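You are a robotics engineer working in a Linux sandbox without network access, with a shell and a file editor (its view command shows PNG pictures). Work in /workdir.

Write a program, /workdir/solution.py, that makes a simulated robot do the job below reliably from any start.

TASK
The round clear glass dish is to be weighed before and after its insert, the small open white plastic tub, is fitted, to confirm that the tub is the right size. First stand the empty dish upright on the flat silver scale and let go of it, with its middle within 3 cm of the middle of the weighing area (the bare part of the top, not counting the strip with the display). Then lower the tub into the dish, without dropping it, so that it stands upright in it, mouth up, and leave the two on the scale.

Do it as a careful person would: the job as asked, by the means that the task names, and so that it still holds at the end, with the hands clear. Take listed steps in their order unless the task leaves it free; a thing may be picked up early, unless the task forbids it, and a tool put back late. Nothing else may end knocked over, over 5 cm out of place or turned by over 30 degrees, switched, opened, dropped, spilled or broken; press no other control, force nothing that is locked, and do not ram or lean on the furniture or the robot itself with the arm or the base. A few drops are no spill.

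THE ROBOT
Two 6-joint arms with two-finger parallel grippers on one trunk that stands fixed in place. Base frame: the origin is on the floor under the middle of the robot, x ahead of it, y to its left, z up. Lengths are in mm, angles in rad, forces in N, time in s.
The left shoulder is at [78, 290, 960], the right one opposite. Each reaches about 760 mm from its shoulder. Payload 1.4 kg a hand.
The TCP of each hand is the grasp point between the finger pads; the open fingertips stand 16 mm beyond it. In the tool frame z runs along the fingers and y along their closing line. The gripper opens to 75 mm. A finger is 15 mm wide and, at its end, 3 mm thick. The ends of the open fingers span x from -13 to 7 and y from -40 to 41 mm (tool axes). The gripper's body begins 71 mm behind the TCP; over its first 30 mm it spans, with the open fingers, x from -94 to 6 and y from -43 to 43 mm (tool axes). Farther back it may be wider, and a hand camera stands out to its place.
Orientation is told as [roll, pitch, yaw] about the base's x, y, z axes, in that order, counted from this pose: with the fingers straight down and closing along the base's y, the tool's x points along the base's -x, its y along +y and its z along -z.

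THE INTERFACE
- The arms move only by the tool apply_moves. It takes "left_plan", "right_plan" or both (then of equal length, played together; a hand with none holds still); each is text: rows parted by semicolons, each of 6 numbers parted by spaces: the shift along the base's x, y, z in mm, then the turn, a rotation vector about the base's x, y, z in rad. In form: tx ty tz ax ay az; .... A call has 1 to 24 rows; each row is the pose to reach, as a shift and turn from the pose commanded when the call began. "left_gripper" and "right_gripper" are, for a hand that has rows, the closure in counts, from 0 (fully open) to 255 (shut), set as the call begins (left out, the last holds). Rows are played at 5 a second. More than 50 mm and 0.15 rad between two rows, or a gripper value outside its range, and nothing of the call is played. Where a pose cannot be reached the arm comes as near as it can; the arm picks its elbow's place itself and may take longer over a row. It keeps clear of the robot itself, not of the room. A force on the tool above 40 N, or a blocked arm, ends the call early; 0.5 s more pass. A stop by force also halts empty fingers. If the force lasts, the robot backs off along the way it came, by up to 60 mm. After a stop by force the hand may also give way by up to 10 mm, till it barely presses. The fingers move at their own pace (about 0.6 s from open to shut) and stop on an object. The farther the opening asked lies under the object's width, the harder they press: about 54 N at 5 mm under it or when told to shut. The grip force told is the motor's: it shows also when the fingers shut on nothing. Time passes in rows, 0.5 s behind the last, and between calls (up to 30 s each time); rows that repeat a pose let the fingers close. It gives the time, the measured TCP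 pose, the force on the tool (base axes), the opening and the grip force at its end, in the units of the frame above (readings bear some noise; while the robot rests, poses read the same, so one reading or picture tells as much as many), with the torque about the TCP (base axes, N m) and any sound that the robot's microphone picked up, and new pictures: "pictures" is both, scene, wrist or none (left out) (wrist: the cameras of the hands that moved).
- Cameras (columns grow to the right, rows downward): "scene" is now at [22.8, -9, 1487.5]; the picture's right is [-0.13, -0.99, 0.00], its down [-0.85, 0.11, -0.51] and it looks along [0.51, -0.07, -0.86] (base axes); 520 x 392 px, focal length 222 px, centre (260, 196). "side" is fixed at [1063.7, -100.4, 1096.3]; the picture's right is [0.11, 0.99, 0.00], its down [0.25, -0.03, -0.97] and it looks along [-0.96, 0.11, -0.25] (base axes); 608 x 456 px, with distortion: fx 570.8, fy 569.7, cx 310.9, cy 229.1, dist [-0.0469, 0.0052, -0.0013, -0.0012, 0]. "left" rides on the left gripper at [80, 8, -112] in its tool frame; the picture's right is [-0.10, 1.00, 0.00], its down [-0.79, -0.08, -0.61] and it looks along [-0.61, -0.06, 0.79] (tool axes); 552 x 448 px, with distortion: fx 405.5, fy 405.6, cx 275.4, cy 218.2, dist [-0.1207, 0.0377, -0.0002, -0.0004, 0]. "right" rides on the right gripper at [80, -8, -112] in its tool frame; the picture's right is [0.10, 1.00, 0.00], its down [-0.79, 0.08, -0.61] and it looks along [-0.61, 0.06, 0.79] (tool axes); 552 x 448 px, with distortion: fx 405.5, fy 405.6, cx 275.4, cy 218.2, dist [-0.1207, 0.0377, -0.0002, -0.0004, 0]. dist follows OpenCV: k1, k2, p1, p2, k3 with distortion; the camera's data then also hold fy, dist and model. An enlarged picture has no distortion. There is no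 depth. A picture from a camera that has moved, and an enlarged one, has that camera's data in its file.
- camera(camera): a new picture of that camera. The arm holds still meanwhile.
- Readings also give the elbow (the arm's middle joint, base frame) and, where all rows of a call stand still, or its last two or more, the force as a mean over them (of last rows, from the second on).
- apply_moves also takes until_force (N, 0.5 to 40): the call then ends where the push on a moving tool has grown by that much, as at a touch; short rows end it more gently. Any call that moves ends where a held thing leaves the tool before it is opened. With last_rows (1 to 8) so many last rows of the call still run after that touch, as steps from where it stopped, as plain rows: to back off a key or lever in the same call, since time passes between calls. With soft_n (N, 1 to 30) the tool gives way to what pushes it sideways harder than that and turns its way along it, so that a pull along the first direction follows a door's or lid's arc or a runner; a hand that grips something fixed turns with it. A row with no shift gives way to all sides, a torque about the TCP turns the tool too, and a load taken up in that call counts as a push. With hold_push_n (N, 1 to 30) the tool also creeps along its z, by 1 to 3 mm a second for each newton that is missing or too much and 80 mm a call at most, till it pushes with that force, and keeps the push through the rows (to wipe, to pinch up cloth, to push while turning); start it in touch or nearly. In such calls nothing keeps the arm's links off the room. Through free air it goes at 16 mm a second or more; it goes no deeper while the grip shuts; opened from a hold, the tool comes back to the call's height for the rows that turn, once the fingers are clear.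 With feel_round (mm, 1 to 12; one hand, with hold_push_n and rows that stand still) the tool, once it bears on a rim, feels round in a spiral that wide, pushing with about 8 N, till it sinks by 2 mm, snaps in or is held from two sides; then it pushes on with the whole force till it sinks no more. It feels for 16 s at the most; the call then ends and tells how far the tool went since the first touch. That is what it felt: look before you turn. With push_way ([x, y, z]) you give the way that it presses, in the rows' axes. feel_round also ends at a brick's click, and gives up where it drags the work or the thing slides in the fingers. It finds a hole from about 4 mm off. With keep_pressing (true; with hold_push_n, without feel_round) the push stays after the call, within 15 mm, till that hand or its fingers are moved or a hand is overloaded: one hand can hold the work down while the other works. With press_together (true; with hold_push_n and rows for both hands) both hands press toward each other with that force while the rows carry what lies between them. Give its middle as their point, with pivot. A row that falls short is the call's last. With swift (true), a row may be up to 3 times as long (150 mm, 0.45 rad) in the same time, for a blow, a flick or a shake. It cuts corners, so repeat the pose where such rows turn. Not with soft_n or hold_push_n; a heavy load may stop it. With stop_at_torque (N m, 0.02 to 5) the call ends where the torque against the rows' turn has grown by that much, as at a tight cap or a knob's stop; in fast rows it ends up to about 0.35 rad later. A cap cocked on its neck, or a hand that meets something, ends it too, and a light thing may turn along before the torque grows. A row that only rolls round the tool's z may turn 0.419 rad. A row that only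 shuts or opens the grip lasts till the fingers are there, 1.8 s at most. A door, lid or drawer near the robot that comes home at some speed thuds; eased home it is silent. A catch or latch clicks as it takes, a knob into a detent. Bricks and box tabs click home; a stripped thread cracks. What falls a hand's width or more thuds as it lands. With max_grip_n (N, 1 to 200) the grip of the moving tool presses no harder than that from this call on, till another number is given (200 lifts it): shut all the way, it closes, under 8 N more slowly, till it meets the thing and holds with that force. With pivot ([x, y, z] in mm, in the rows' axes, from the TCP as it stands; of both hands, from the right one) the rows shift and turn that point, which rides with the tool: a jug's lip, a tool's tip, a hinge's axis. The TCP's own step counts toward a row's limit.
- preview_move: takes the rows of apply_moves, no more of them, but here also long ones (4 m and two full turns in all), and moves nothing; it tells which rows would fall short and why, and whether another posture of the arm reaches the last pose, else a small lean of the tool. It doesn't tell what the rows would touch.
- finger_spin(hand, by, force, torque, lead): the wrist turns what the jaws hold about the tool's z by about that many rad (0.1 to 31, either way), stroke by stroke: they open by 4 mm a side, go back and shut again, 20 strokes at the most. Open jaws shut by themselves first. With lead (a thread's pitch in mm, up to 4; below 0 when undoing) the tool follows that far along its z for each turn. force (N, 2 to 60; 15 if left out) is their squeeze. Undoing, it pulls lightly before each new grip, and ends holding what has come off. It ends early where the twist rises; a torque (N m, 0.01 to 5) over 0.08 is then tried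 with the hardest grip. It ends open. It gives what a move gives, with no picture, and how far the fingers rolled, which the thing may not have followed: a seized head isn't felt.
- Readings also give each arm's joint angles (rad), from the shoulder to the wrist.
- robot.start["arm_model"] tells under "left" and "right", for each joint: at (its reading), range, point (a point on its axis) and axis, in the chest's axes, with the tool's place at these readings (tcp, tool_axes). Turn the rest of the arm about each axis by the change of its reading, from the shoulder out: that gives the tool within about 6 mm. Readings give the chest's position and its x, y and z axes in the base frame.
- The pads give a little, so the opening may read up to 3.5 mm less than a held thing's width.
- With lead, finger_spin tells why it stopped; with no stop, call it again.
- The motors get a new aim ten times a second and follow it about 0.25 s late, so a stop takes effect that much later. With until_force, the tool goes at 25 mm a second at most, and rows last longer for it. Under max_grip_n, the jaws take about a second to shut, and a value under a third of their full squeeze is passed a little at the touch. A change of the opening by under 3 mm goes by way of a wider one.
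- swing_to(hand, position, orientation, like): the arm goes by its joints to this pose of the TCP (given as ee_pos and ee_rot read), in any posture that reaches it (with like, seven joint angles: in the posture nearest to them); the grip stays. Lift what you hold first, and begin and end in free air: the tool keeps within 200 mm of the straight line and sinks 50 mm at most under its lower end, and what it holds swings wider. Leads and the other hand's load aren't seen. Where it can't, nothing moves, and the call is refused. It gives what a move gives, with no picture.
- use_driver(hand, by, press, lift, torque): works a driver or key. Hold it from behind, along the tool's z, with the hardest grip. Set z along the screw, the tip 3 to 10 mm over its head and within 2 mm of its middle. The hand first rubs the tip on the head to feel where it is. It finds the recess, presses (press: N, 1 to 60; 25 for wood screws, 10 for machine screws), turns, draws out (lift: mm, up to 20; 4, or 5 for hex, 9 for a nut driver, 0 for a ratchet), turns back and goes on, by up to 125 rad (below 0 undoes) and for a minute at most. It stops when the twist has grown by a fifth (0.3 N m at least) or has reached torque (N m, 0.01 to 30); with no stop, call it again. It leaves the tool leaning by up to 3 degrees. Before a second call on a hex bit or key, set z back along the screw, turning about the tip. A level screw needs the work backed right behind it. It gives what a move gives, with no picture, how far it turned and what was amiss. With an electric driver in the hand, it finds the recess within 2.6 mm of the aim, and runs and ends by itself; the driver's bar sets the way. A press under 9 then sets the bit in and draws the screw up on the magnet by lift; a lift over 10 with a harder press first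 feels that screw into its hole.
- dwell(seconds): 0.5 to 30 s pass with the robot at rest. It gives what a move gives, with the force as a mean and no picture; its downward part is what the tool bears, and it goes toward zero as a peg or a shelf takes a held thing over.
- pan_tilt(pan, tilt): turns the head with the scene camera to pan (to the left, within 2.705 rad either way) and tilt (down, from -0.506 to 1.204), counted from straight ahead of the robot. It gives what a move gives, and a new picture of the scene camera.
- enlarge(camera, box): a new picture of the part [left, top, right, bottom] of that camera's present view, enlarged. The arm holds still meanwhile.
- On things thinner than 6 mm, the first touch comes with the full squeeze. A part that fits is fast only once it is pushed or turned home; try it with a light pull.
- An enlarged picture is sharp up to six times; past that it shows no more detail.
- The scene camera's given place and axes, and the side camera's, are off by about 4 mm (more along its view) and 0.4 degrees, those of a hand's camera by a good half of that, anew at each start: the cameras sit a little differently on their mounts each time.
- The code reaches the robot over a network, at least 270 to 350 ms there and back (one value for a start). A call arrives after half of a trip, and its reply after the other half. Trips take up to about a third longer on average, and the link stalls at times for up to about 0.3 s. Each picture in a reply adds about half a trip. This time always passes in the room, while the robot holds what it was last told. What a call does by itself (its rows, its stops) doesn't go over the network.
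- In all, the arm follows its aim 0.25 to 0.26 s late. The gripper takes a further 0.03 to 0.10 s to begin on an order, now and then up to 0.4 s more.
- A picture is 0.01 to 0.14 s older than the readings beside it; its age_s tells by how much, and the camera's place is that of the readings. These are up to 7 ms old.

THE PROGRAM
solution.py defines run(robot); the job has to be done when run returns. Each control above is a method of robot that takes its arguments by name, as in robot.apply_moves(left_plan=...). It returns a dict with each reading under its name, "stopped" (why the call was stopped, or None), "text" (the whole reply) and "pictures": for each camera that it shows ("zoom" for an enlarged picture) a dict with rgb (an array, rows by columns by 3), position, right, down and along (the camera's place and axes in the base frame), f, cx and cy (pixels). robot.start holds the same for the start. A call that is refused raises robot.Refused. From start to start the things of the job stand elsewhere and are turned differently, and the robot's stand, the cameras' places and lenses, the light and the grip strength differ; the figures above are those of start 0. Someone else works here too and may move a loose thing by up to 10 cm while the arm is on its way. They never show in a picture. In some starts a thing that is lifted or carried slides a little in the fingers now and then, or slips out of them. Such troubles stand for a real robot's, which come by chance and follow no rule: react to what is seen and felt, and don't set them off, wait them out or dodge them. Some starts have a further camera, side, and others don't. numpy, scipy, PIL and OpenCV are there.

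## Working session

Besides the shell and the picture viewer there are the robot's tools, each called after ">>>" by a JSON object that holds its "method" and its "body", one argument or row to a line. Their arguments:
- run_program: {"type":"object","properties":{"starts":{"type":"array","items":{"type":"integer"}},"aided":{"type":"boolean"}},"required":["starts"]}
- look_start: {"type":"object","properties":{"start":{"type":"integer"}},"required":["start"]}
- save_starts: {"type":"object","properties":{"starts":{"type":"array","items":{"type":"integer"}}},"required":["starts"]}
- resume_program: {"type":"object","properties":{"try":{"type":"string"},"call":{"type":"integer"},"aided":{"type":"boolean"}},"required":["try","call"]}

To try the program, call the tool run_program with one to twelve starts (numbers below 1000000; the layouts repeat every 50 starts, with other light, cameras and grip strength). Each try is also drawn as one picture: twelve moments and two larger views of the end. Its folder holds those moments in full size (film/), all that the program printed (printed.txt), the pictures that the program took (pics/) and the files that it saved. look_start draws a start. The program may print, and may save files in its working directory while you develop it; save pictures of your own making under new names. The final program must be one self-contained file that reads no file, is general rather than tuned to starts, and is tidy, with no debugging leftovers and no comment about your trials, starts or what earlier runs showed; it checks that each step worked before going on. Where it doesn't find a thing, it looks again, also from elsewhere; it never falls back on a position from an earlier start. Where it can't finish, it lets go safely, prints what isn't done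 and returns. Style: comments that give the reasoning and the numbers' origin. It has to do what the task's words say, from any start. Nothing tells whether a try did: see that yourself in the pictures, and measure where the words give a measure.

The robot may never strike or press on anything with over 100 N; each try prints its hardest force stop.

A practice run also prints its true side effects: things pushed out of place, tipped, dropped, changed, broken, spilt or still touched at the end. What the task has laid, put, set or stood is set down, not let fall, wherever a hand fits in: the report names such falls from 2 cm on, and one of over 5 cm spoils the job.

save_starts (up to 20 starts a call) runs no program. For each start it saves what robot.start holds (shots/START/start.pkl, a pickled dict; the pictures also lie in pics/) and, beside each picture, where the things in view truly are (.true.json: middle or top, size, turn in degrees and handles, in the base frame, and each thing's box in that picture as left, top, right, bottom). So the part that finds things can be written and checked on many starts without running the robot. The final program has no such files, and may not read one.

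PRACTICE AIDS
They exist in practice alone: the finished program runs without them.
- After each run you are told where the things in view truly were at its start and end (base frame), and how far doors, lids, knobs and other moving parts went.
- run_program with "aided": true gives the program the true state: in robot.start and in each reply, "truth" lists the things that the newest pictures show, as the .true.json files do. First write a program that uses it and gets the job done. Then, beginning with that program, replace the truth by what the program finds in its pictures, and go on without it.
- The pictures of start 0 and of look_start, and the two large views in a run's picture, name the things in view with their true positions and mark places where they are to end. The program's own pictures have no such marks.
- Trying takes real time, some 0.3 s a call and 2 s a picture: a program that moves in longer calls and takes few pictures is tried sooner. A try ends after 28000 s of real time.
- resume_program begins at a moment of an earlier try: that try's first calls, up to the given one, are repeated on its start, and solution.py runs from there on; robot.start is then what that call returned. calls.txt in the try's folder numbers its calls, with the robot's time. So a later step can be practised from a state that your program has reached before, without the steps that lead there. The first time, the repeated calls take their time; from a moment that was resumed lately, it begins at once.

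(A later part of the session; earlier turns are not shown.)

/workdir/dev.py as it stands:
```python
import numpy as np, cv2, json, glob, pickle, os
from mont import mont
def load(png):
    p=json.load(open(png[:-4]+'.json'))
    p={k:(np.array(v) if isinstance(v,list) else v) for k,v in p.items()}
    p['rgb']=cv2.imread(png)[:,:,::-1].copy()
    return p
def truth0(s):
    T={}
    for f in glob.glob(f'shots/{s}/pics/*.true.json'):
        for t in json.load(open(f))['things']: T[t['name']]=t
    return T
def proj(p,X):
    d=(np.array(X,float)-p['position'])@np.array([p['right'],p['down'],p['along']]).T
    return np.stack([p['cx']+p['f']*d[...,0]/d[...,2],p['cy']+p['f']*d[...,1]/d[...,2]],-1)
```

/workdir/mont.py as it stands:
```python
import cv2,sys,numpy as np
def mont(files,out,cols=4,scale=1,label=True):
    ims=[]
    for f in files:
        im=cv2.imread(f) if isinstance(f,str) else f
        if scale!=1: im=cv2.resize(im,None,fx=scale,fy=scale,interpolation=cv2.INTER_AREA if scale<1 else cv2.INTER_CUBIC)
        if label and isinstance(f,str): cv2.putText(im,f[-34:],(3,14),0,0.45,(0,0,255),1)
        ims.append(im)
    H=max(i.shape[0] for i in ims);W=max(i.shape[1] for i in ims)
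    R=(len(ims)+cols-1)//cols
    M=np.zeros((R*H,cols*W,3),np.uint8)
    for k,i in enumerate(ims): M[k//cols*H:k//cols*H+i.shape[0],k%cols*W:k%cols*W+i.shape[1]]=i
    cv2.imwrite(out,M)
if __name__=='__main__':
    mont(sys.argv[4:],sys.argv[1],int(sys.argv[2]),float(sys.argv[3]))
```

View /workdir/v/a.png

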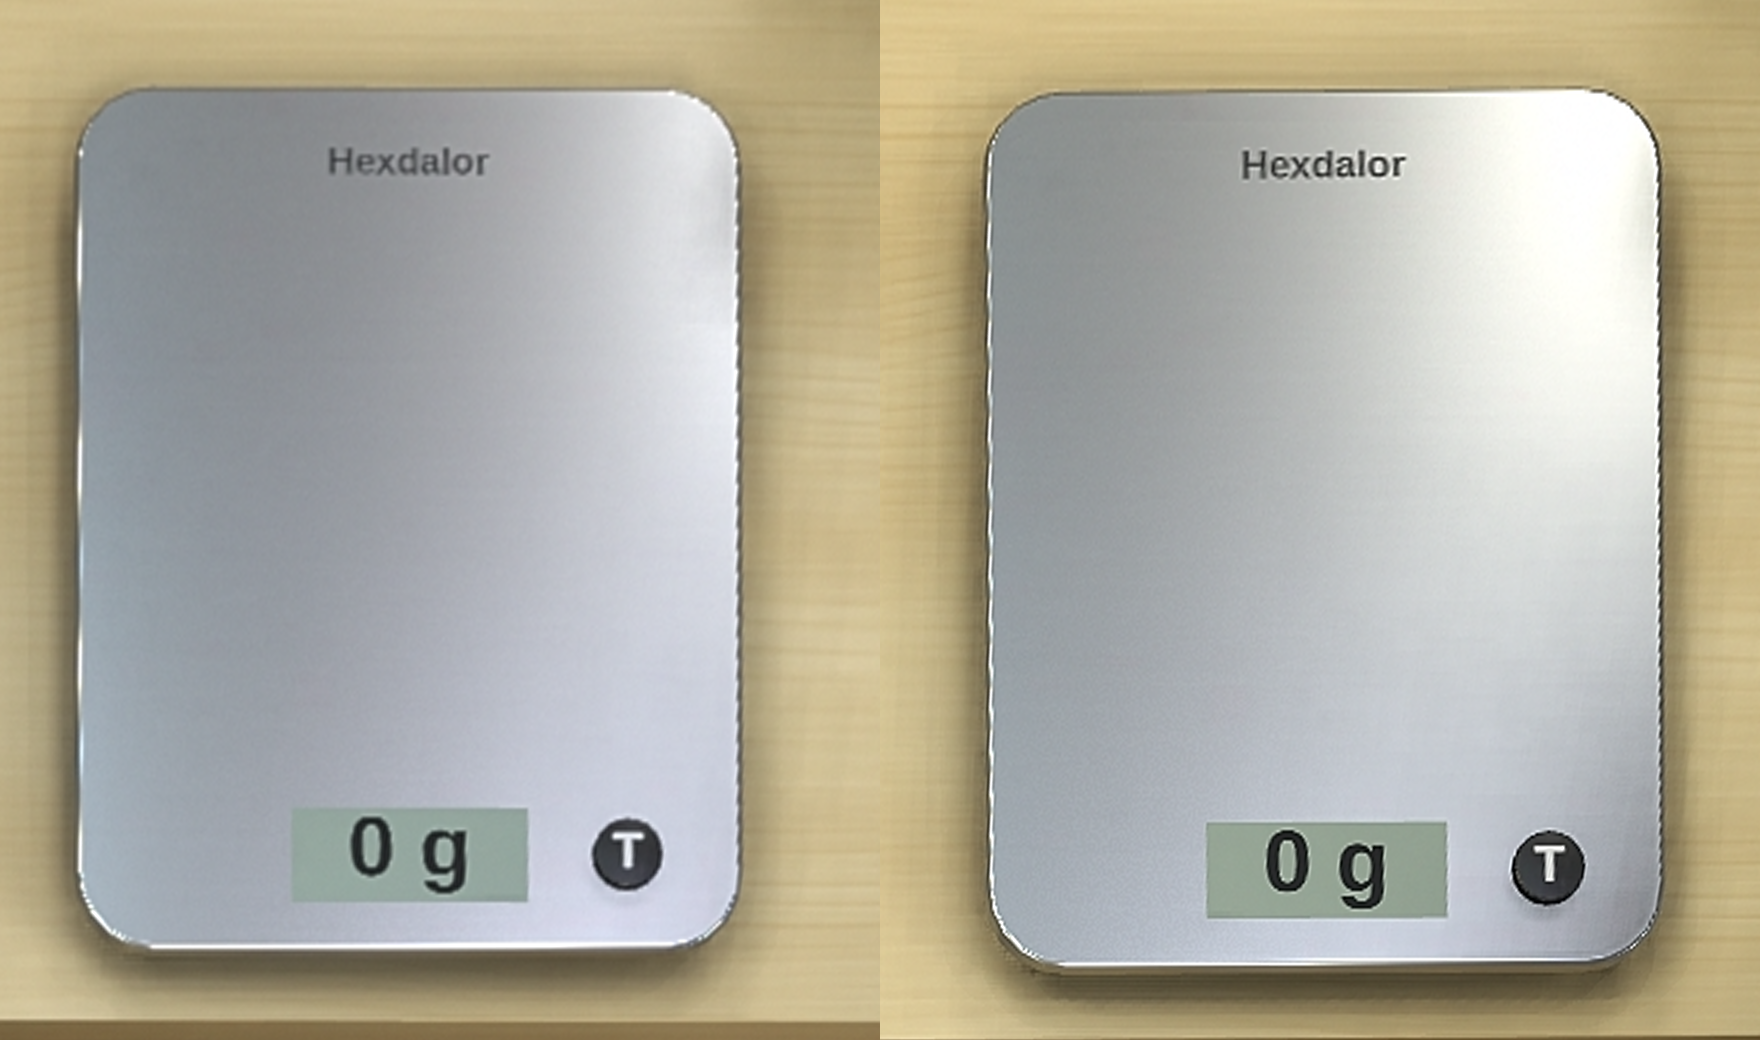

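```bash
cd /workdir; cat > solution.py <<'E'
import numpy as np, pickle, os, time
from scipy.spatial.transform import Rotation as Rot
R0=np.diag([-1.,1,-1])
def ori(yaw,tilt,roll=0): return (Rot.from_euler('z',yaw)*Rot.from_euler('x',roll)*Rot.from_euler('y',-tilt)).as_matrix()@R0
def proj(p,X):
    d=np.array(X,float)-p['position']
    return np.array([p['cx']+p['f']*(d@p['right'])/(d@p['along']),p['cy']+p['f']*(d@p['down'])/(d@p['along'])])
LOG=[];T={}
def note(tag,r):
    for t in r.get('truth') or []: T[t['name']]=t
    LOG.append((tag,{k:v for k,v in r.items() if k!='pictures'})); return r
class Arm:
    def __init__(s,robot,side):
        s.robot,s.side=robot,side; s.read(robot.start); s.cp,s.cR=s.p.copy(),s.R.copy()
        s.base=np.array([60,300 if side=='left' else -300.])
    def read(s,r):
        s.p=np.array(r[s.side+'_ee_pos']);s.R=Rot.from_euler('xyz',r[s.side+'_ee_rot']).as_matrix()@R0
        s.f=np.array(r[s.side+'_force']);s.w=r[s.side+'_grip_width'];s.gf=r[s.side+'_grip_force']
    def go(s,tag,p,R=None,w=None,step=30,hold=0,**kw):
        R=s.cR if R is None else R;p=np.array(p,float)
        d=np.r_[p-s.cp,Rot.from_matrix(R@s.cR.T).as_rotvec()]
        n=min(24-hold,int(max(np.linalg.norm(d[:3])/step,np.linalg.norm(d[3:])/0.1))+1)
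        kw[s.side+'_plan']=';'.join(' '.join('%.4f'%v for v in d*min(1,(i+1)/n)) for i in range(n+hold))
        if w is not None: kw[s.side+'_gripper']=int(round(255*(1-w/75)))
        r=note(tag+':'+s.side,s.robot.apply_moves(**kw));s.read(r);s.cp,s.cR=p,R
        LOG[-1][1]['cmd']=(p,R)
        with open('out.txt','a') as f: print(len(LOG),tag,s.side,(s.p-p).round(1),np.degrees(Rot.from_matrix(s.R@R.T).as_rotvec()).round(1),s.f,s.w,s.gf,r['stopped'],[(T[n]['centre'],T[n]['tilt']) for n in('rinsing dish','red lidded tub')],file=f)
        if r['stopped']: s.cp,s.cR=s.p.copy(),s.R.copy()
    def az(s,X): d=X[:2]-s.base; return np.arctan2(d[1],d[0])
def run(robot):
    try: job(robot)
    finally: pickle.dump(LOG,open('log.pkl','wb'))
def job(robot):
    for t in robot.start['truth']: T[t['name']]=t
    A=[Arm(robot,'left'),Arm(robot,'right')]
    def park(a): a.go('park',[260,a.base[1]*1.1,1000],ori(0,0),step=45)
    for a in A: park(a)
    sp=note('pan',robot.pan_tilt(pan=0,tilt=1.0))['pictures']['scene']
    def z(X,mm):
        u,v=proj(sp,X);h=mm*sp['f']/850
        note('zoom',robot.enlarge(camera='scene',box=[int(u-h*4/3),int(v-h),int(u+h*4/3),int(v+h)]))
    z([470,-30,760],240)
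    pan=np.array(T['parts scale pan']['top']);up=np.array([0,0,1.])
    def choose(X):
        d=[max(np.linalg.norm(Y[:2]-a.base) for Y in (X,pan)) for a in A]
        i=int(np.argmin(d)); return A[i],np.radians(max(20,np.interp(d[i],[471,556,600,640,675],[0,20,30,40,50])))
    D=np.array(T['rinsing dish']['centre']);D[2]=751
    a,th=choose(D);sg=1 if a.side=='left' else -1
    def pose(X):
        R=ori(a.az(X),th,-sg*0.1);Rz=ori(a.az(X),0)
        return X+sg*35*Rz[:,1]+Rz[:,0]*9+up*36,R
    p,R=pose(D);W=dict(pictures='wrist')
    a.go('d_high',p+up*120,R,36,**W);a.go('d_mid',p+up*70,**W);a.go('d_low',p+up*35,**W)
    a.go('d_at',p,step=8,**W);a.go('d_shut',p,w=0,hold=6,max_grip_n=25,**W);a.go('d_lift',p+up*40,step=10,pictures='both')
    p,R=pose(pan);a.go('d_over',p+up*22,R,pictures='both');a.go('d_down',p+up*3,step=4,**W);a.go('d_down2',p-up*4,step=2,**W)
    a.go('d_open',p-up*4,w=25,hold=3,**W);a.go('d_up',p+up*45,step=10,**W);a.go('d_up2',p+up*110,**W);park(a);z(pan,130)
    U=np.array(T['red lidded tub']['centre']);U[2]=751
    a,th=choose(U)
    def pose(X):
        R=ori(a.az(X),th);Rz=ori(a.az(X),0)
        return X+Rz[:,0]*7+up*42,R
    p,R=pose(U)
    a.go('t_high',p+up*120,R,75,**W);a.go('t_mid',p+up*70,**W);a.go('t_low',p+up*35,**W)
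    a.go('t_at',p,step=8,**W);a.go('t_shut',p,w=0,hold=6,max_grip_n=20,**W);a.go('t_lift',p+up*75,step=10,pictures='both')
    D=np.array(T['rinsing dish']['centre']);D[2]=769+5
    p,R=pose(D);a.go('t_over',p+up*50,R,pictures='both');a.go('t_down0',p+up*25,step=4,**W);a.go('t_down',p+up*3,step=4,**W);a.go('t_down2',p-up*2,step=2,**W)
    a.go('t_open',p-up*2,w=60,hold=3,**W);a.go('t_up',p+up*45,step=10,**W);a.go('t_up2',p+up*110,w=75,**W);park(a);z(pan,130)
E
cp solution.py exp1.py
```

```text
(no output)
```

>>> {"method": "run_program", "body": {
  "starts": [0,3,7],
  "aided": true
}}

```text
start 0: the program ran to its end; ended at 69 s after 33 calls; force stops 0; side effects: none; picture: runs/003_start0/film.png
truly, at the start (base frame, mm): rinsing dish middle [383.0, 85.0, 771.0], turned -86.0 degrees; parts scale pan top [438.0, -110.0, 769.0], turned -90.0 degrees; red lidded tub middle [516.0, 88.0, 771.0], turned 124.0 degrees; parts scale tare button middle [334.0, -165.0, 771.0], slid to -0.0 (shut 0.0, open 2.0); parts scale middle [420.0, -110.0, 760.0], turned -90.0 degrees; wad of old tape middle [500.0, 220.0, 775.0]; bottle cap middle [610.0, -250.0, 881.0], turned -90.0 degrees; blue microfibre cloth middle [620.0, 262.0, 773.0], its own corners [[540.0, 332.0, 773.0], [550.0, 182.0, 773.0], [699.0, 193.0, 773.0], [690.0, 343.0, 773.0]], 100% lying open; upper cabinet drawer middle [484.0, -141.0, 631.0], slid to 0.0 (shut 0.0, open 360.0); isopropyl alcohol bottle middle [610.0, -250.0, 818.0], turned -90.0 degrees; white job ticket middle [650.0, -120.0, 752.0], its own corners [[617.0, -72.0, 752.0], [624.0, -172.0, 752.0], [684.0, -168.0, 752.0], [677.0, -68.0, 752.0]], 100% lying open
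truly, at the end (base frame, mm): rinsing dish middle [372.0, 24.0, 771.0], turned -89.0 degrees; parts scale pan top [438.0, -110.0, 769.0], turned -90.0 degrees; red lidded tub middle [374.0, 27.0, 775.0], turned 109.0 degrees; parts scale tare button middle [334.0, -165.0, 771.0], slid to -0.0 (shut 0.0, open 2.0); wad of old tape middle [500.0, 220.0, 775.0]; parts scale middle [420.0, -110.0, 760.0], turned -90.0 degrees; bottle cap middle [610.0, -250.0, 881.0], turned -90.0 degrees; isopropyl alcohol bottle middle [610.0, -250.0, 818.0], turned -90.0 degrees; blue microfibre cloth middle [620.0, 262.0, 773.0], its own corners [[540.0, 332.0, 773.0], [550.0, 182.0, 773.0], [699.0, 193.0, 773.0], [690.0, 343.0, 773.0]], 100% lying open
truly, parts that move: parts scale tare button slides from 0 (shut) to 2 (open) mm: -0 at the start, -0 to -0 on the way, -0 at the end; upper cabinet drawer slides from 0 (shut) to 360 (open) mm: 0 at the start, 0 to 0 on the way, 0 at the end; lower cabinet drawer slides from 0 (shut) to 360 (open) mm: 0 at the start, 0 to 0 on the way, 0 at the end

start 3: the program ran to its end; ended at 74 s after 33 calls; force stops 0; side effects: none; picture: runs/003_start3/film.png
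truly, at the start (base frame, mm): rinsing dish middle [342.0, 68.0, 771.0], turned -63.0 degrees; parts scale pan top [438.0, -160.0, 769.0], turned -90.0 degrees; red lidded tub middle [478.0, 33.0, 771.0], turned -35.0 degrees; parts scale tare button middle [334.0, -215.0, 771.0], slid to -0.0 (shut 0.0, open 2.0); parts scale middle [420.0, -160.0, 760.0], turned -90.0 degrees; wad of old tape middle [500.0, 170.0, 775.0]; bottle cap middle [610.0, -300.0, 881.0], turned -90.0 degrees; isopropyl alcohol bottle middle [610.0, -300.0, 818.0], turned -90.0 degrees; upper cabinet drawer middle [484.0, -191.0, 631.0], slid to 0.0 (shut 0.0, open 360.0); blue microfibre cloth middle [620.0, 212.0, 773.0], its own corners [[540.0, 282.0, 773.0], [550.0, 132.0, 773.0], [699.0, 143.0, 773.0], [690.0, 293.0, 773.0]], 100% lying open; white job ticket middle [650.0, -170.0, 752.0], its own corners [[617.0, -122.0, 752.0], [624.0, -222.0, 752.0], [683.0, -218.0, 752.0], [677.0, -118.0, 752.0]], 100% lying open; wad of old tape middle [519.0, 439.0, 775.0]
truly, at the end (base frame, mm): rinsing dish middle [337.0, 77.0, 771.0], turned -63.0 degrees; parts scale pan top [438.0, -160.0, 769.0], turned -90.0 degrees; red lidded tub middle [504.0, 13.0, 771.0], turned -34.0 degrees; parts scale tare button middle [334.0, -215.0, 771.0], slid to -0.0 (shut 0.0, open 2.0); parts scale middle [420.0, -160.0, 760.0], turned -90.0 degrees; wad of old tape middle [519.0, 439.0, 775.0]; wad of old tape middle [500.0, 170.0, 775.0]; bottle cap middle [610.0, -300.0, 881.0], turned -90.0 degrees; isopropyl alcohol bottle middle [610.0, -300.0, 818.0], turned -90.0 degrees; blue microfibre cloth middle [620.0, 212.0, 773.0], its own corners [[540.0, 282.0, 773.0], [550.0, 132.0, 773.0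], [699.0, 143.0, 773.0], [690.0, 293.0, 773.0]], 100% lying open
truly, parts that move: parts scale tare button slides from 0 (shut) to 2 (open) mm: -0 at the start, -0 to -0 on the way, -0 at the end; upper cabinet drawer slides from 0 (shut) to 360 (open) mm: 0 at the start, 0 to 0 on the way, 0 at the end; lower cabinet drawer slides from 0 (shut) to 360 (open) mm: 0 at the start, 0 to 0 on the way, 0 at the end

start 7: the program ran to its end; ended at 67 s after 33 calls; force stops 0; side effects: none; picture: runs/003_start7/film.png
truly, at the start (base frame, mm): rinsing dish middle [450.0, 110.0, 771.0], turned -41.0 degrees; parts scale pan top [438.0, -60.0, 769.0], turned -90.0 degrees; red lidded tub middle [573.0, 99.0, 771.0], turned 145.0 degrees; parts scale tare button middle [334.0, -115.0, 771.0], slid to -0.0 (shut 0.0, open 2.0); parts scale middle [420.0, -60.0, 760.0], turned -90.0 degrees; wad of old tape middle [500.0, 270.0, 775.0]; blue microfibre cloth middle [620.0, 312.0, 773.0], its own corners [[540.0, 382.0, 773.0], [550.0, 232.0, 773.0], [699.0, 243.0, 773.0], [690.0, 393.0, 773.0]], 100% lying open; bottle cap middle [610.0, -200.0, 881.0], turned -90.0 degrees; isopropyl alcohol bottle middle [610.0, -200.0, 818.0], turned -90.0 degrees; upper cabinet drawer middle [484.0, -91.0, 631.0], slid to 0.0 (shut 0.0, open 360.0); wireless charging pad middle [695.0, 100.0, 756.0], turned -90.0 degrees; white job ticket middle [650.0, -70.0, 752.0], its own corners [[617.0, -22.0, 752.0], [624.0, -122.0, 752.0], [684.0, -118.0, 752.0], [677.0, -18.0, 752.0]], 100% lying open
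truly, at the end (base frame, mm): rinsing dish middle [394.0, 159.0, 771.0], turned -47.0 degrees; parts scale pan top [438.0, -60.0, 769.0], turned -90.0 degrees; red lidded tub middle [396.0, 160.0, 775.0], turned 143.0 degrees; parts scale tare button middle [334.0, -115.0, 771.0], slid to -0.0 (shut 0.0, open 2.0); wad of old tape middle [500.0, 270.0, 775.0]; bottle cap middle [610.0, -200.0, 881.0], turned -90.0 degrees; parts scale middle [420.0, -60.0, 760.0], turned -90.0 degrees; isopropyl alcohol bottle middle [610.0, -200.0, 818.0], turned -90.0 degrees; blue microfibre cloth middle [620.0, 312.0, 773.0], its own corners [[540.0, 382.0, 773.0], [550.0, 232.0, 773.0], [699.0, 243.0, 773.0], [690.0, 393.0, 773.0]], 100% lying open
truly, parts that move: parts scale tare button slides from 0 (shut) to 2 (open) mm: -0 at the start, -0 to -0 on the way, -0 at the end; upper cabinet drawer slides from 0 (shut) to 360 (open) mm: 0 at the start, 0 to 0 on the way, 0 at the end; lower cabinet drawer slides from 0 (shut) to 360 (open) mm: 0 at the start, 0 to 0 on the way, 0 at the end
```

```bash
cd /workdir; cat runs/003_start0/out.txt | sed 's/\.0\b//g'
```

```text
1 park left [ 2.1  0.6 -0.2] [0.4 0.4 0.2] [ 2.6 -0.6  0.7] 75.1 0.1 None [([383, 85, 771], 0), ([516, 88, 771], 0)]
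2 park right [ 1.1  0.1 -0.9] [-0.3  0.1 -0.2] [ 1.   1.8 -0.7] 75.1 0.1 None [([383, 85, 771], 0), ([516, 88, 771], 0)]
5 d_high right [ 0.2 -1.8  3.8] [ 0.2 -0.3 -0.7] [-7.8 -6.6 -2.2] 36 0.1 None [([383, 85, 771], 0), ([516, 88, 771], 0)]
6 d_mid right [-0.9 -0.5  9.2] [ 0.4 -0.5 -0.5] [-0.5  0.5  1.1] 36 0.1 None [([383, 85, 771], 0), ([516, 88, 771], 0)]
7 d_low right [1.5 0.8 8.2] [ 0.4 -0.5 -0.5] [-0.9 -0.6  2.5] 36 0.1 None [([374, 26, 771], 0), ([516, 88, 771], 0)]
8 d_at right [1.3 0.7 7.1] [ 0.3 -0.4 -0.6] [0.3 0.8 1.4] 36 0.1 None [([374, 26, 771], 0), ([516, 88, 771], 0)]
9 d_shut right [0.6 0.6 4.5] [ 0.2 -0.3  0.1] [-1.8 -2.1  0.7] 0.6 0 None [([374, 26, 771], 0), ([516, 88, 771], 0)]
10 d_lift right [-2.7 -2.8 -9.6] [-0.7  0.6  0.1] [ 0.5 -0.1 -2.9] 0.6 0.2 None [([372, 23, 771], 0), ([516, 88, 771], 0)]
11 d_over right [ 0.8  0.1 -0.3] [-0.3  0.6 -0.3] [ 6.5  2.  -1. ] 0.6 0.1 None [([372, 23, 771], 0), ([516, 88, 771], 0)]
12 d_down right [2.7 0.3 6.8] [ 0.  -0.5 -0.3] [-0.7 -0.1  0.9] 0.6 0 None [([372, 23, 771], 0), ([516, 88, 771], 0)]
13 d_down2 right [1.9 0.8 5.8] [ 0.  -0.5 -0.1] [0.9 0.1 2.4] 0.6 0.2 None [([372, 23, 771], 0), ([516, 88, 771], 0)]
14 d_open right [1.8 0.9 5.8] [ 0.  -0.5 -0.1] [-0.6  0.7  2.8] 24.8 0 None [([372, 23, 771], 0), ([516, 88, 771], 0)]
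15 d_up right [-3.  -1.1 -7.3] [-0.3  0.7 -0.1] [-0.7 -0.3 -1.8] 24.8 0.1 None [([372, 23, 771], 0), ([516, 88, 771], 0)]
16 d_up2 right [-1.8  0.  -7.1] [-0.3  0.6 -0. ] [-1.6 -0.8 -2.7] 24.8 0 None [([372, 23, 771], 0), ([516, 88, 771], 0)]
17 park right [ 1.3 -1.4 -1.3] [ 0.2 -0.2  0. ] [ 5.  -1.1  4.2] 24.8 0 None [([372, 23, 771], 0), ([516, 88, 771], 0)]
19 t_high left [-2.7  2.3  2.2] [-0.4 -0.3  0.5] [-11.2   5.   -3.6] 75.1 0.1 None [([372, 23, 771], 0), ([516, 88, 771], 0)]
20 t_mid left [-1.3 -0.5  8.8] [-0.6 -0.5  0.2] [ 4.2 -2.2  1.6] 75.1 0 None [([372, 23, 771], 0), ([516, 88, 771], 0)]
21 t_low left [-1.  -0.8 10.1] [-0.5 -0.6  0.2] [ 1.  -0.5  1.9] 75.1 0.1 None [([372, 23, 771], 0), ([516, 88, 771], 0)]
22 t_at left [ 1.9 -1.  10.2] [-0.4 -0.6  0.1] [0.2 0.1 0.8] 75.1 0 None [([372, 23, 771], 0), ([516, 88, 771], 0)]
23 t_shut left [ 1.3 -1.7  8. ] [-0.3 -0.6 -0.3] [-2.8  1.   1.7] 52.5 16 None [([372, 23, 771], 0), ([517, 90, 771], 0)]
24 t_lift left [-3.8  2.  -9.8] [ 0.5  1.1 -0. ] [-0.5  1.1 -1.9] 52.5 16.7 None [([372, 23, 771], 0), ([510, 93, 828], 1)]
25 t_over left [-0.8  4.  -3.2] [0.3 0.7 0.2] [ 4.9 -4.  -1.3] 52.5 16.7 None [([372, 23, 771], 0), ([372, 31, 832], 1)]
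26 t_down0 left [ 1.4 -0.1  4.7] [-0.6 -0.4 -0.1] [0.4 0.  1.4] 52.5 15.7 None [([372, 23, 771], 0), ([375, 28, 816], 1)]
27 t_down left [ 2.2 -0.6  6.6] [-0.5 -0.3  0.1] [-1.5 -0.7  1.8] 52.5 16 None [([372, 23, 771], 0), ([376, 27, 795], 1)]
28 t_down2 left [ 1.7 -0.4  4.7] [-0.4 -0.2 -0.1] [ 2.7 -2.4  0.9] 52.5 15.6 None [([372, 24, 771], 0), ([376, 28, 789], 1)]
29 t_open left [ 0.9 -0.4  3.3] [-0.2 -0.4 -0.1] [0.7 0.  0.7] 59.7 0 None [([372, 24, 771], 0), ([374, 27, 775], 0)]
30 t_up left [-2.8  3.  -7.9] [ 0.7  0.8 -0.1] [-2.2  1.9 -2.5] 59.7 0 None [([372, 24, 771], 0), ([374, 27, 775], 0)]
31 t_up2 left [-1.   1.4 -8. ] [ 0.6  0.7 -0.2] [ 1.3 -0.6 -3.3] 74.6 0.1 None [([372, 24, 771], 0), ([374, 27, 775], 0)]
32 park left [-1.3 -2.  -3.5] [-0.1  0.6  0.2] [ 2.5 -0.3 -0.4] 74.6 0.1 None [([372, 24, 771], 0), ([374, 27, 775], 0)]
```

```bash
cd /workdir; cat runs/003_start3/out.txt | sed 's/\.0\b//g' | sed -n '3,9p;16,22p'; ls runs/003_start0/pics/*.png | wc -l; python3 mont.py v/a.png 4 0.9 runs/003_start0/pics/0{05,06,07,08}_right.png runs/003_start0/pics/0{19,21,23,24,25,26,28,30}_left.png
```

```text
5 d_high right [ 1.9 -3.4  3.5] [-0.  -0.5 -0.6] [-5.7 -7.  -2.6] 36.1 0 None [([342, 68, 771], 0), ([478, 33, 771], 0)]
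6 d_mid right [ 3.3 -1.   8.5] [ 0.3 -0.7 -0.5] [2.3 3.9 0.9] 36.1 0 None [([342, 68, 771], 0), ([478, 33, 771], 0)]
7 d_low right [3.5 0.8 6.8] [ 0.3 -0.7 -0.5] [-0.8 -0.1  2.8] 36.1 0.1 None [([342, 68, 771], 0), ([478, 33, 771], 0)]
8 d_at right [ 4.4  1.7 22.2] [ 0.3 -0.8 -0.4] [-1.8 -2.6  8.5] 35.9 0 None [([343, 68, 772], 3), ([478, 33, 771], 0)]
9 d_shut right [2.3 1.2 4.7] [ 0.4 -0.4  0.1] [-1.9 -2.   1.3] 0 43.9 None [([337, 77, 771], 0), ([478, 33, 771], 0)]
10 d_lift right [ -1.8  -2.1 -10.5] [-0.8  0.7  0. ] [-0.6 -0.8 -2.9] 0 43.4 None [([337, 77, 771], 0), ([478, 33, 771], 0)]
11 d_over right [-0.8  0.  -4.5] [-0.3  0.5 -0. ] [ 5.2  1.5 -0.8] 0 44.4 None [([337, 77, 771], 0), ([478, 33, 771], 0)]
19 t_high right [ 1.7 -1.2  1.2] [ 0.5 -0.1 -0.6] [-9.7 -8.  -3.2] 74.8 0.2 None [([337, 77, 771], 0), ([478, 33, 771], 0)]
20 t_mid right [-2.5 -2.2 -7.7] [-0.4  0.8 -0.5] [10.9  8.2  0.3] 74.8 0 None [([337, 77, 771], 0), ([478, 33, 771], 0)]
21 t_low right [ 2.4 -0.3  5.5] [ 0.5 -0.3 -0.4] [-4.4 -3.2  0.2] 74.8 0.1 None [([337, 77, 771], 0), ([478, 33, 771], 0)]
22 t_at right [ 2.5  3.  20.6] [ 1.1 -0.6 -0.1] [3.4 0.9 7.1] 74.8 0 None [([337, 77, 771], 0), ([479, 34, 772], 2)]
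23 t_shut right [ 4.1  9.6 19.5] [ 2.4 -1.5  0.2] [2.1 3.1 4.6] 0 43.5 None [([337, 77, 771], 0), ([504, 15, 771], 0)]
24 t_lift right [ -3.8   0.1 -10.6] [-0.1  1.1  0.3] [-0.8 -0.7 -2.1] 0 44 None [([337, 77, 771], 0), ([504, 13, 771], 0)]
25 t_over right [ 0.9 -1.2 -3.6] [-0.8  0.8 -0.2] [-1.3 -0.9 -1.4] 0 43.1 None [([337, 77, 771], 0), ([504, 13, 771], 0)]
37[ WARN:0@0.023] global loadsave.cpp:275 findDecoder imread_('runs/003_start0/pics/007_right.png'): can't open/read file: check file path/integrity
Traceback (most recent call last):
  File "/workdir/mont.py", line 15, in <module>
    mont(sys.argv[4:],sys.argv[1],int(sys.argv[2]),float(sys.argv[3]))
    ~~~~^^^^^^^^^^^^^^^^^^^^^^^^^^^^^^^^^^^^^^^^^^^^^^^^^^^^^^^^^^^^^^
  File "/workdir/mont.py", line 6, in mont
    if scale!=1: im=cv2.resize(im,None,fx=scale,fy=scale,interpolation=cv2.INTER_AREA if scale<1 else cv2.INTER_CUBIC)
                    ~~~~~~~~~~^^^^^^^^^^^^^^^^^^^^^^^^^^^^^^^^^^^^^^^^^^^^^^^^^^^^^^^^^^^^^^^^^^^^^^^^^^^^^^^^^^^^^^^^
cv2.error: OpenCV(4.12.0) /io/opencv/modules/imgproc/src/resize.cpp:4208: error: (-215:Assertion failed) !ssize.empty() in function 'resize'
```

View /workdir/v/a.png

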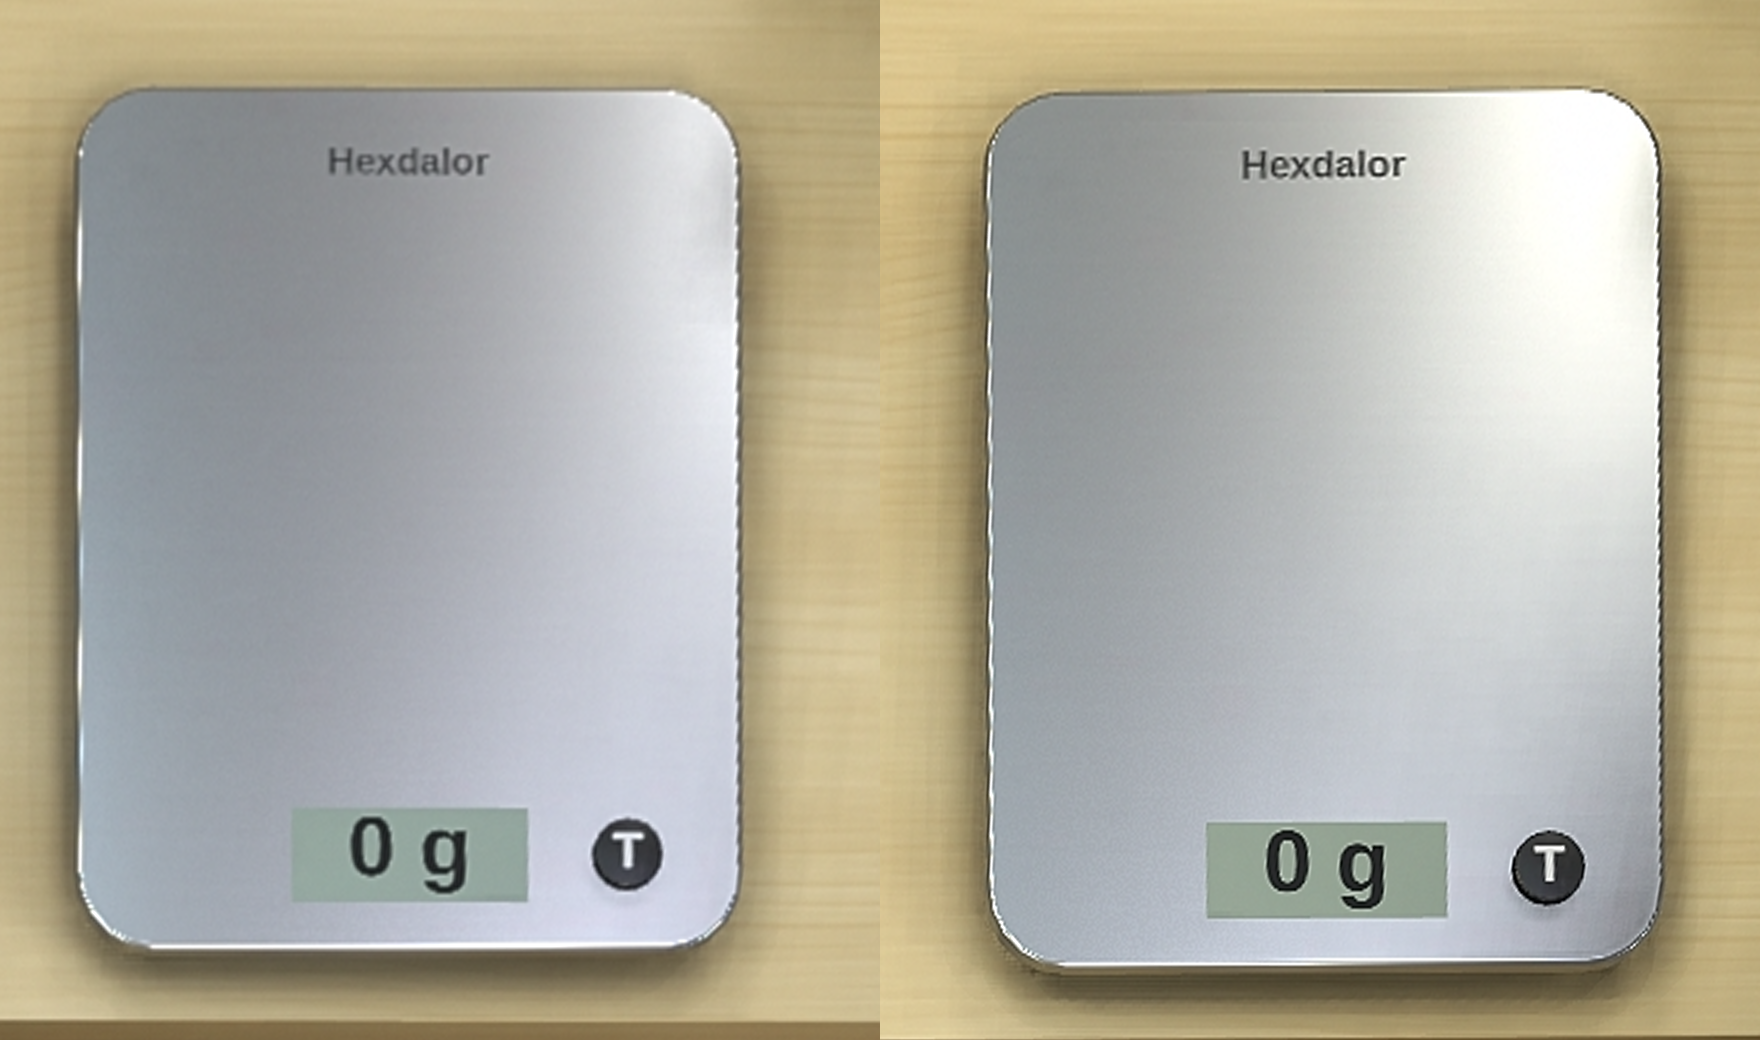

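```bash
cd /workdir; df -h . | tail -1; (cd runs/003_start0/pics; echo *.png); python3 mont.py v/a.png 4 0.8 $(ls runs/003_start0/pics/00[5-9]_right.png runs/003_start0/pics/0{19,2[0-9]}_left.png 2>/dev/null | head -12)
```

```text
/dev/vda        252G  1.5G   80G   2% /
000_left.png 000_right.png 000_scene.png 000_side.png 003_scene.png 004_zoom.png 005_right.png 006_right.png 008_right.png 009_right.png 010_right.png 012_right.png 012_scene.png 013_right.png 013_scene.png 014_right.png 015_right.png 016_right.png 018_right.png 019_right.png 022_zoom.png 023_left.png 024_left.png 026_left.png 027_left.png 028_left.png 030_left.png 030_scene.png 031_left.png 031_scene.png 032_left.png 033_left.png 034_left.png 036_left.png 037_left.png 038_left.png 041_zoom.png
```

View /workdir/v/a.png

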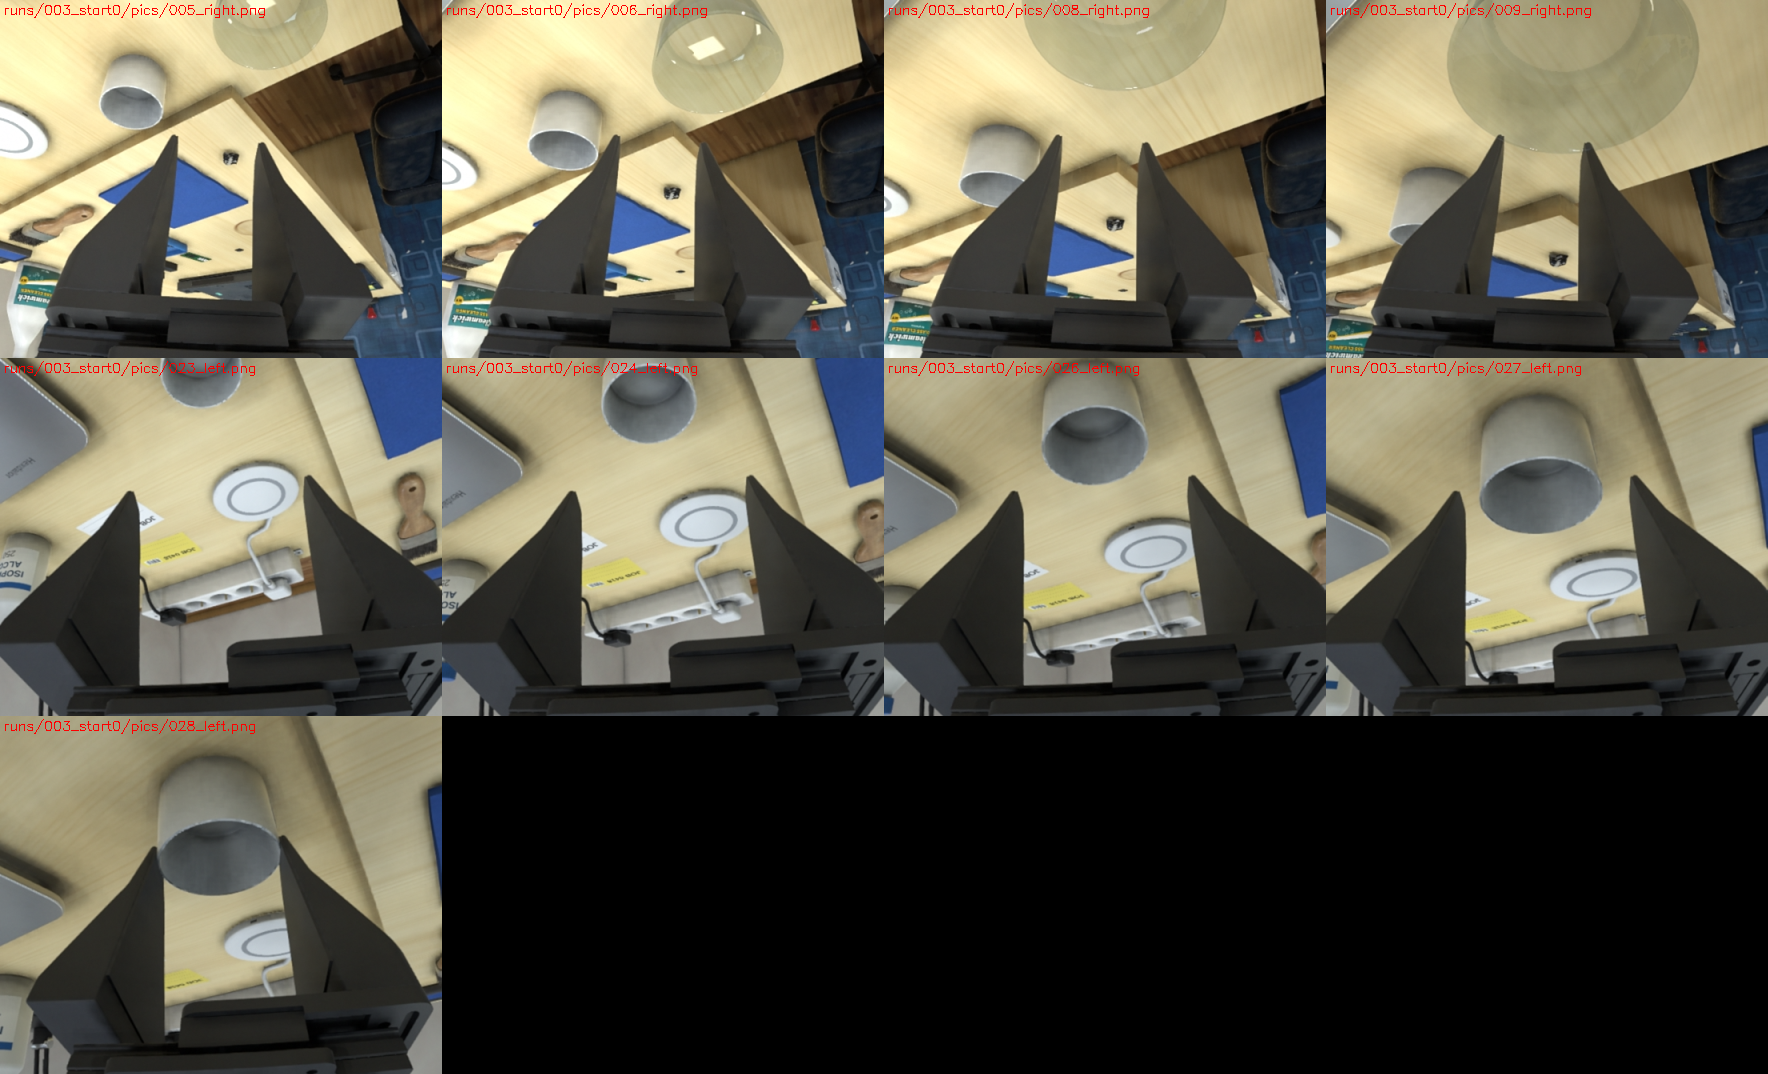

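```bash
cd /workdir; cat > t2.py <<'E'
from dev import *
from scipy.spatial.transform import Rotation as Rot
R0=np.diag([-1.,1,-1])
ims=[]
for s in (0,4):
  d=pickle.load(open(f'shots/{s}/start.pkl','rb'))
  for side in ('left','right'):
    p=d['pictures'][side];R=Rot.from_euler('xyz',d[side+'_ee_rot']).as_matrix()@R0;t=np.array(d[side+'_ee_pos'])
    C=np.array([p['right'],p['down'],p['along']])
    if s==0: print((p['position']-t)@R,(C@R).round(4))
    for sg in (-1,1):
        P=np.array([[7,37.5,16],[7,40.5,16],[-13,37.5,16],[7,37.5,0],[7,37.5,-20]])*[1,sg,1]
        X=(P@R.T+t-p['position'])@C.T
        uv=cv2.projectPoints(X,np.zeros(3),np.zeros(3),np.array([[p['f'],0,p['cx']],[0,p['fy'],p['cy']],[0,0,1]]),p['dist'])[0][:,0]
        u,v=int(uv[0,0])-30,int(uv[0,1])-20
        im=cv2.resize((255*(p['rgb'][v:v+80,u:u+60,::-1]/255)**0.6).astype(np.uint8),None,fx=4,fy=4,interpolation=cv2.INTER_CUBIC)
        for q in uv: cv2.circle(im,(int((q[0]-u)*4),int((q[1]-v)*4)),2,(0,0,255),-1)
        ims.append(im)
mont(ims,'v/a.png',8)
ims=[]
cl=cv2.createCLAHE(4,(3,3))
for f in ['runs/003_start0/pics/031_left.png','runs/003_start0/pics/034_left.png']+sorted(glob.glob('runs/003_start3/pics/0*_right.png'))[3:5]:
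    ims.append(cv2.resize(cv2.imread(f)[:260,100:520],None,fx=1.8,fy=1.8,interpolation=cv2.INTER_CUBIC))
mont(ims,'v/b.png',2)
E
python3 t2.py
```

```text
[  80.12813951    8.47753714 -111.76208044] [[-9.870e-02  9.951e-01 -8.000e-04]
 [-7.868e-01 -7.850e-02 -6.122e-01]
 [-6.092e-01 -5.980e-02  7.907e-01]]
[  78.63220189   -7.94118391 -112.25317111] [[ 9.720e-02  9.953e-01 -2.000e-04]
 [-7.870e-01  7.670e-02 -6.123e-01]
 [-6.094e-01  5.960e-02  7.907e-01]]
```

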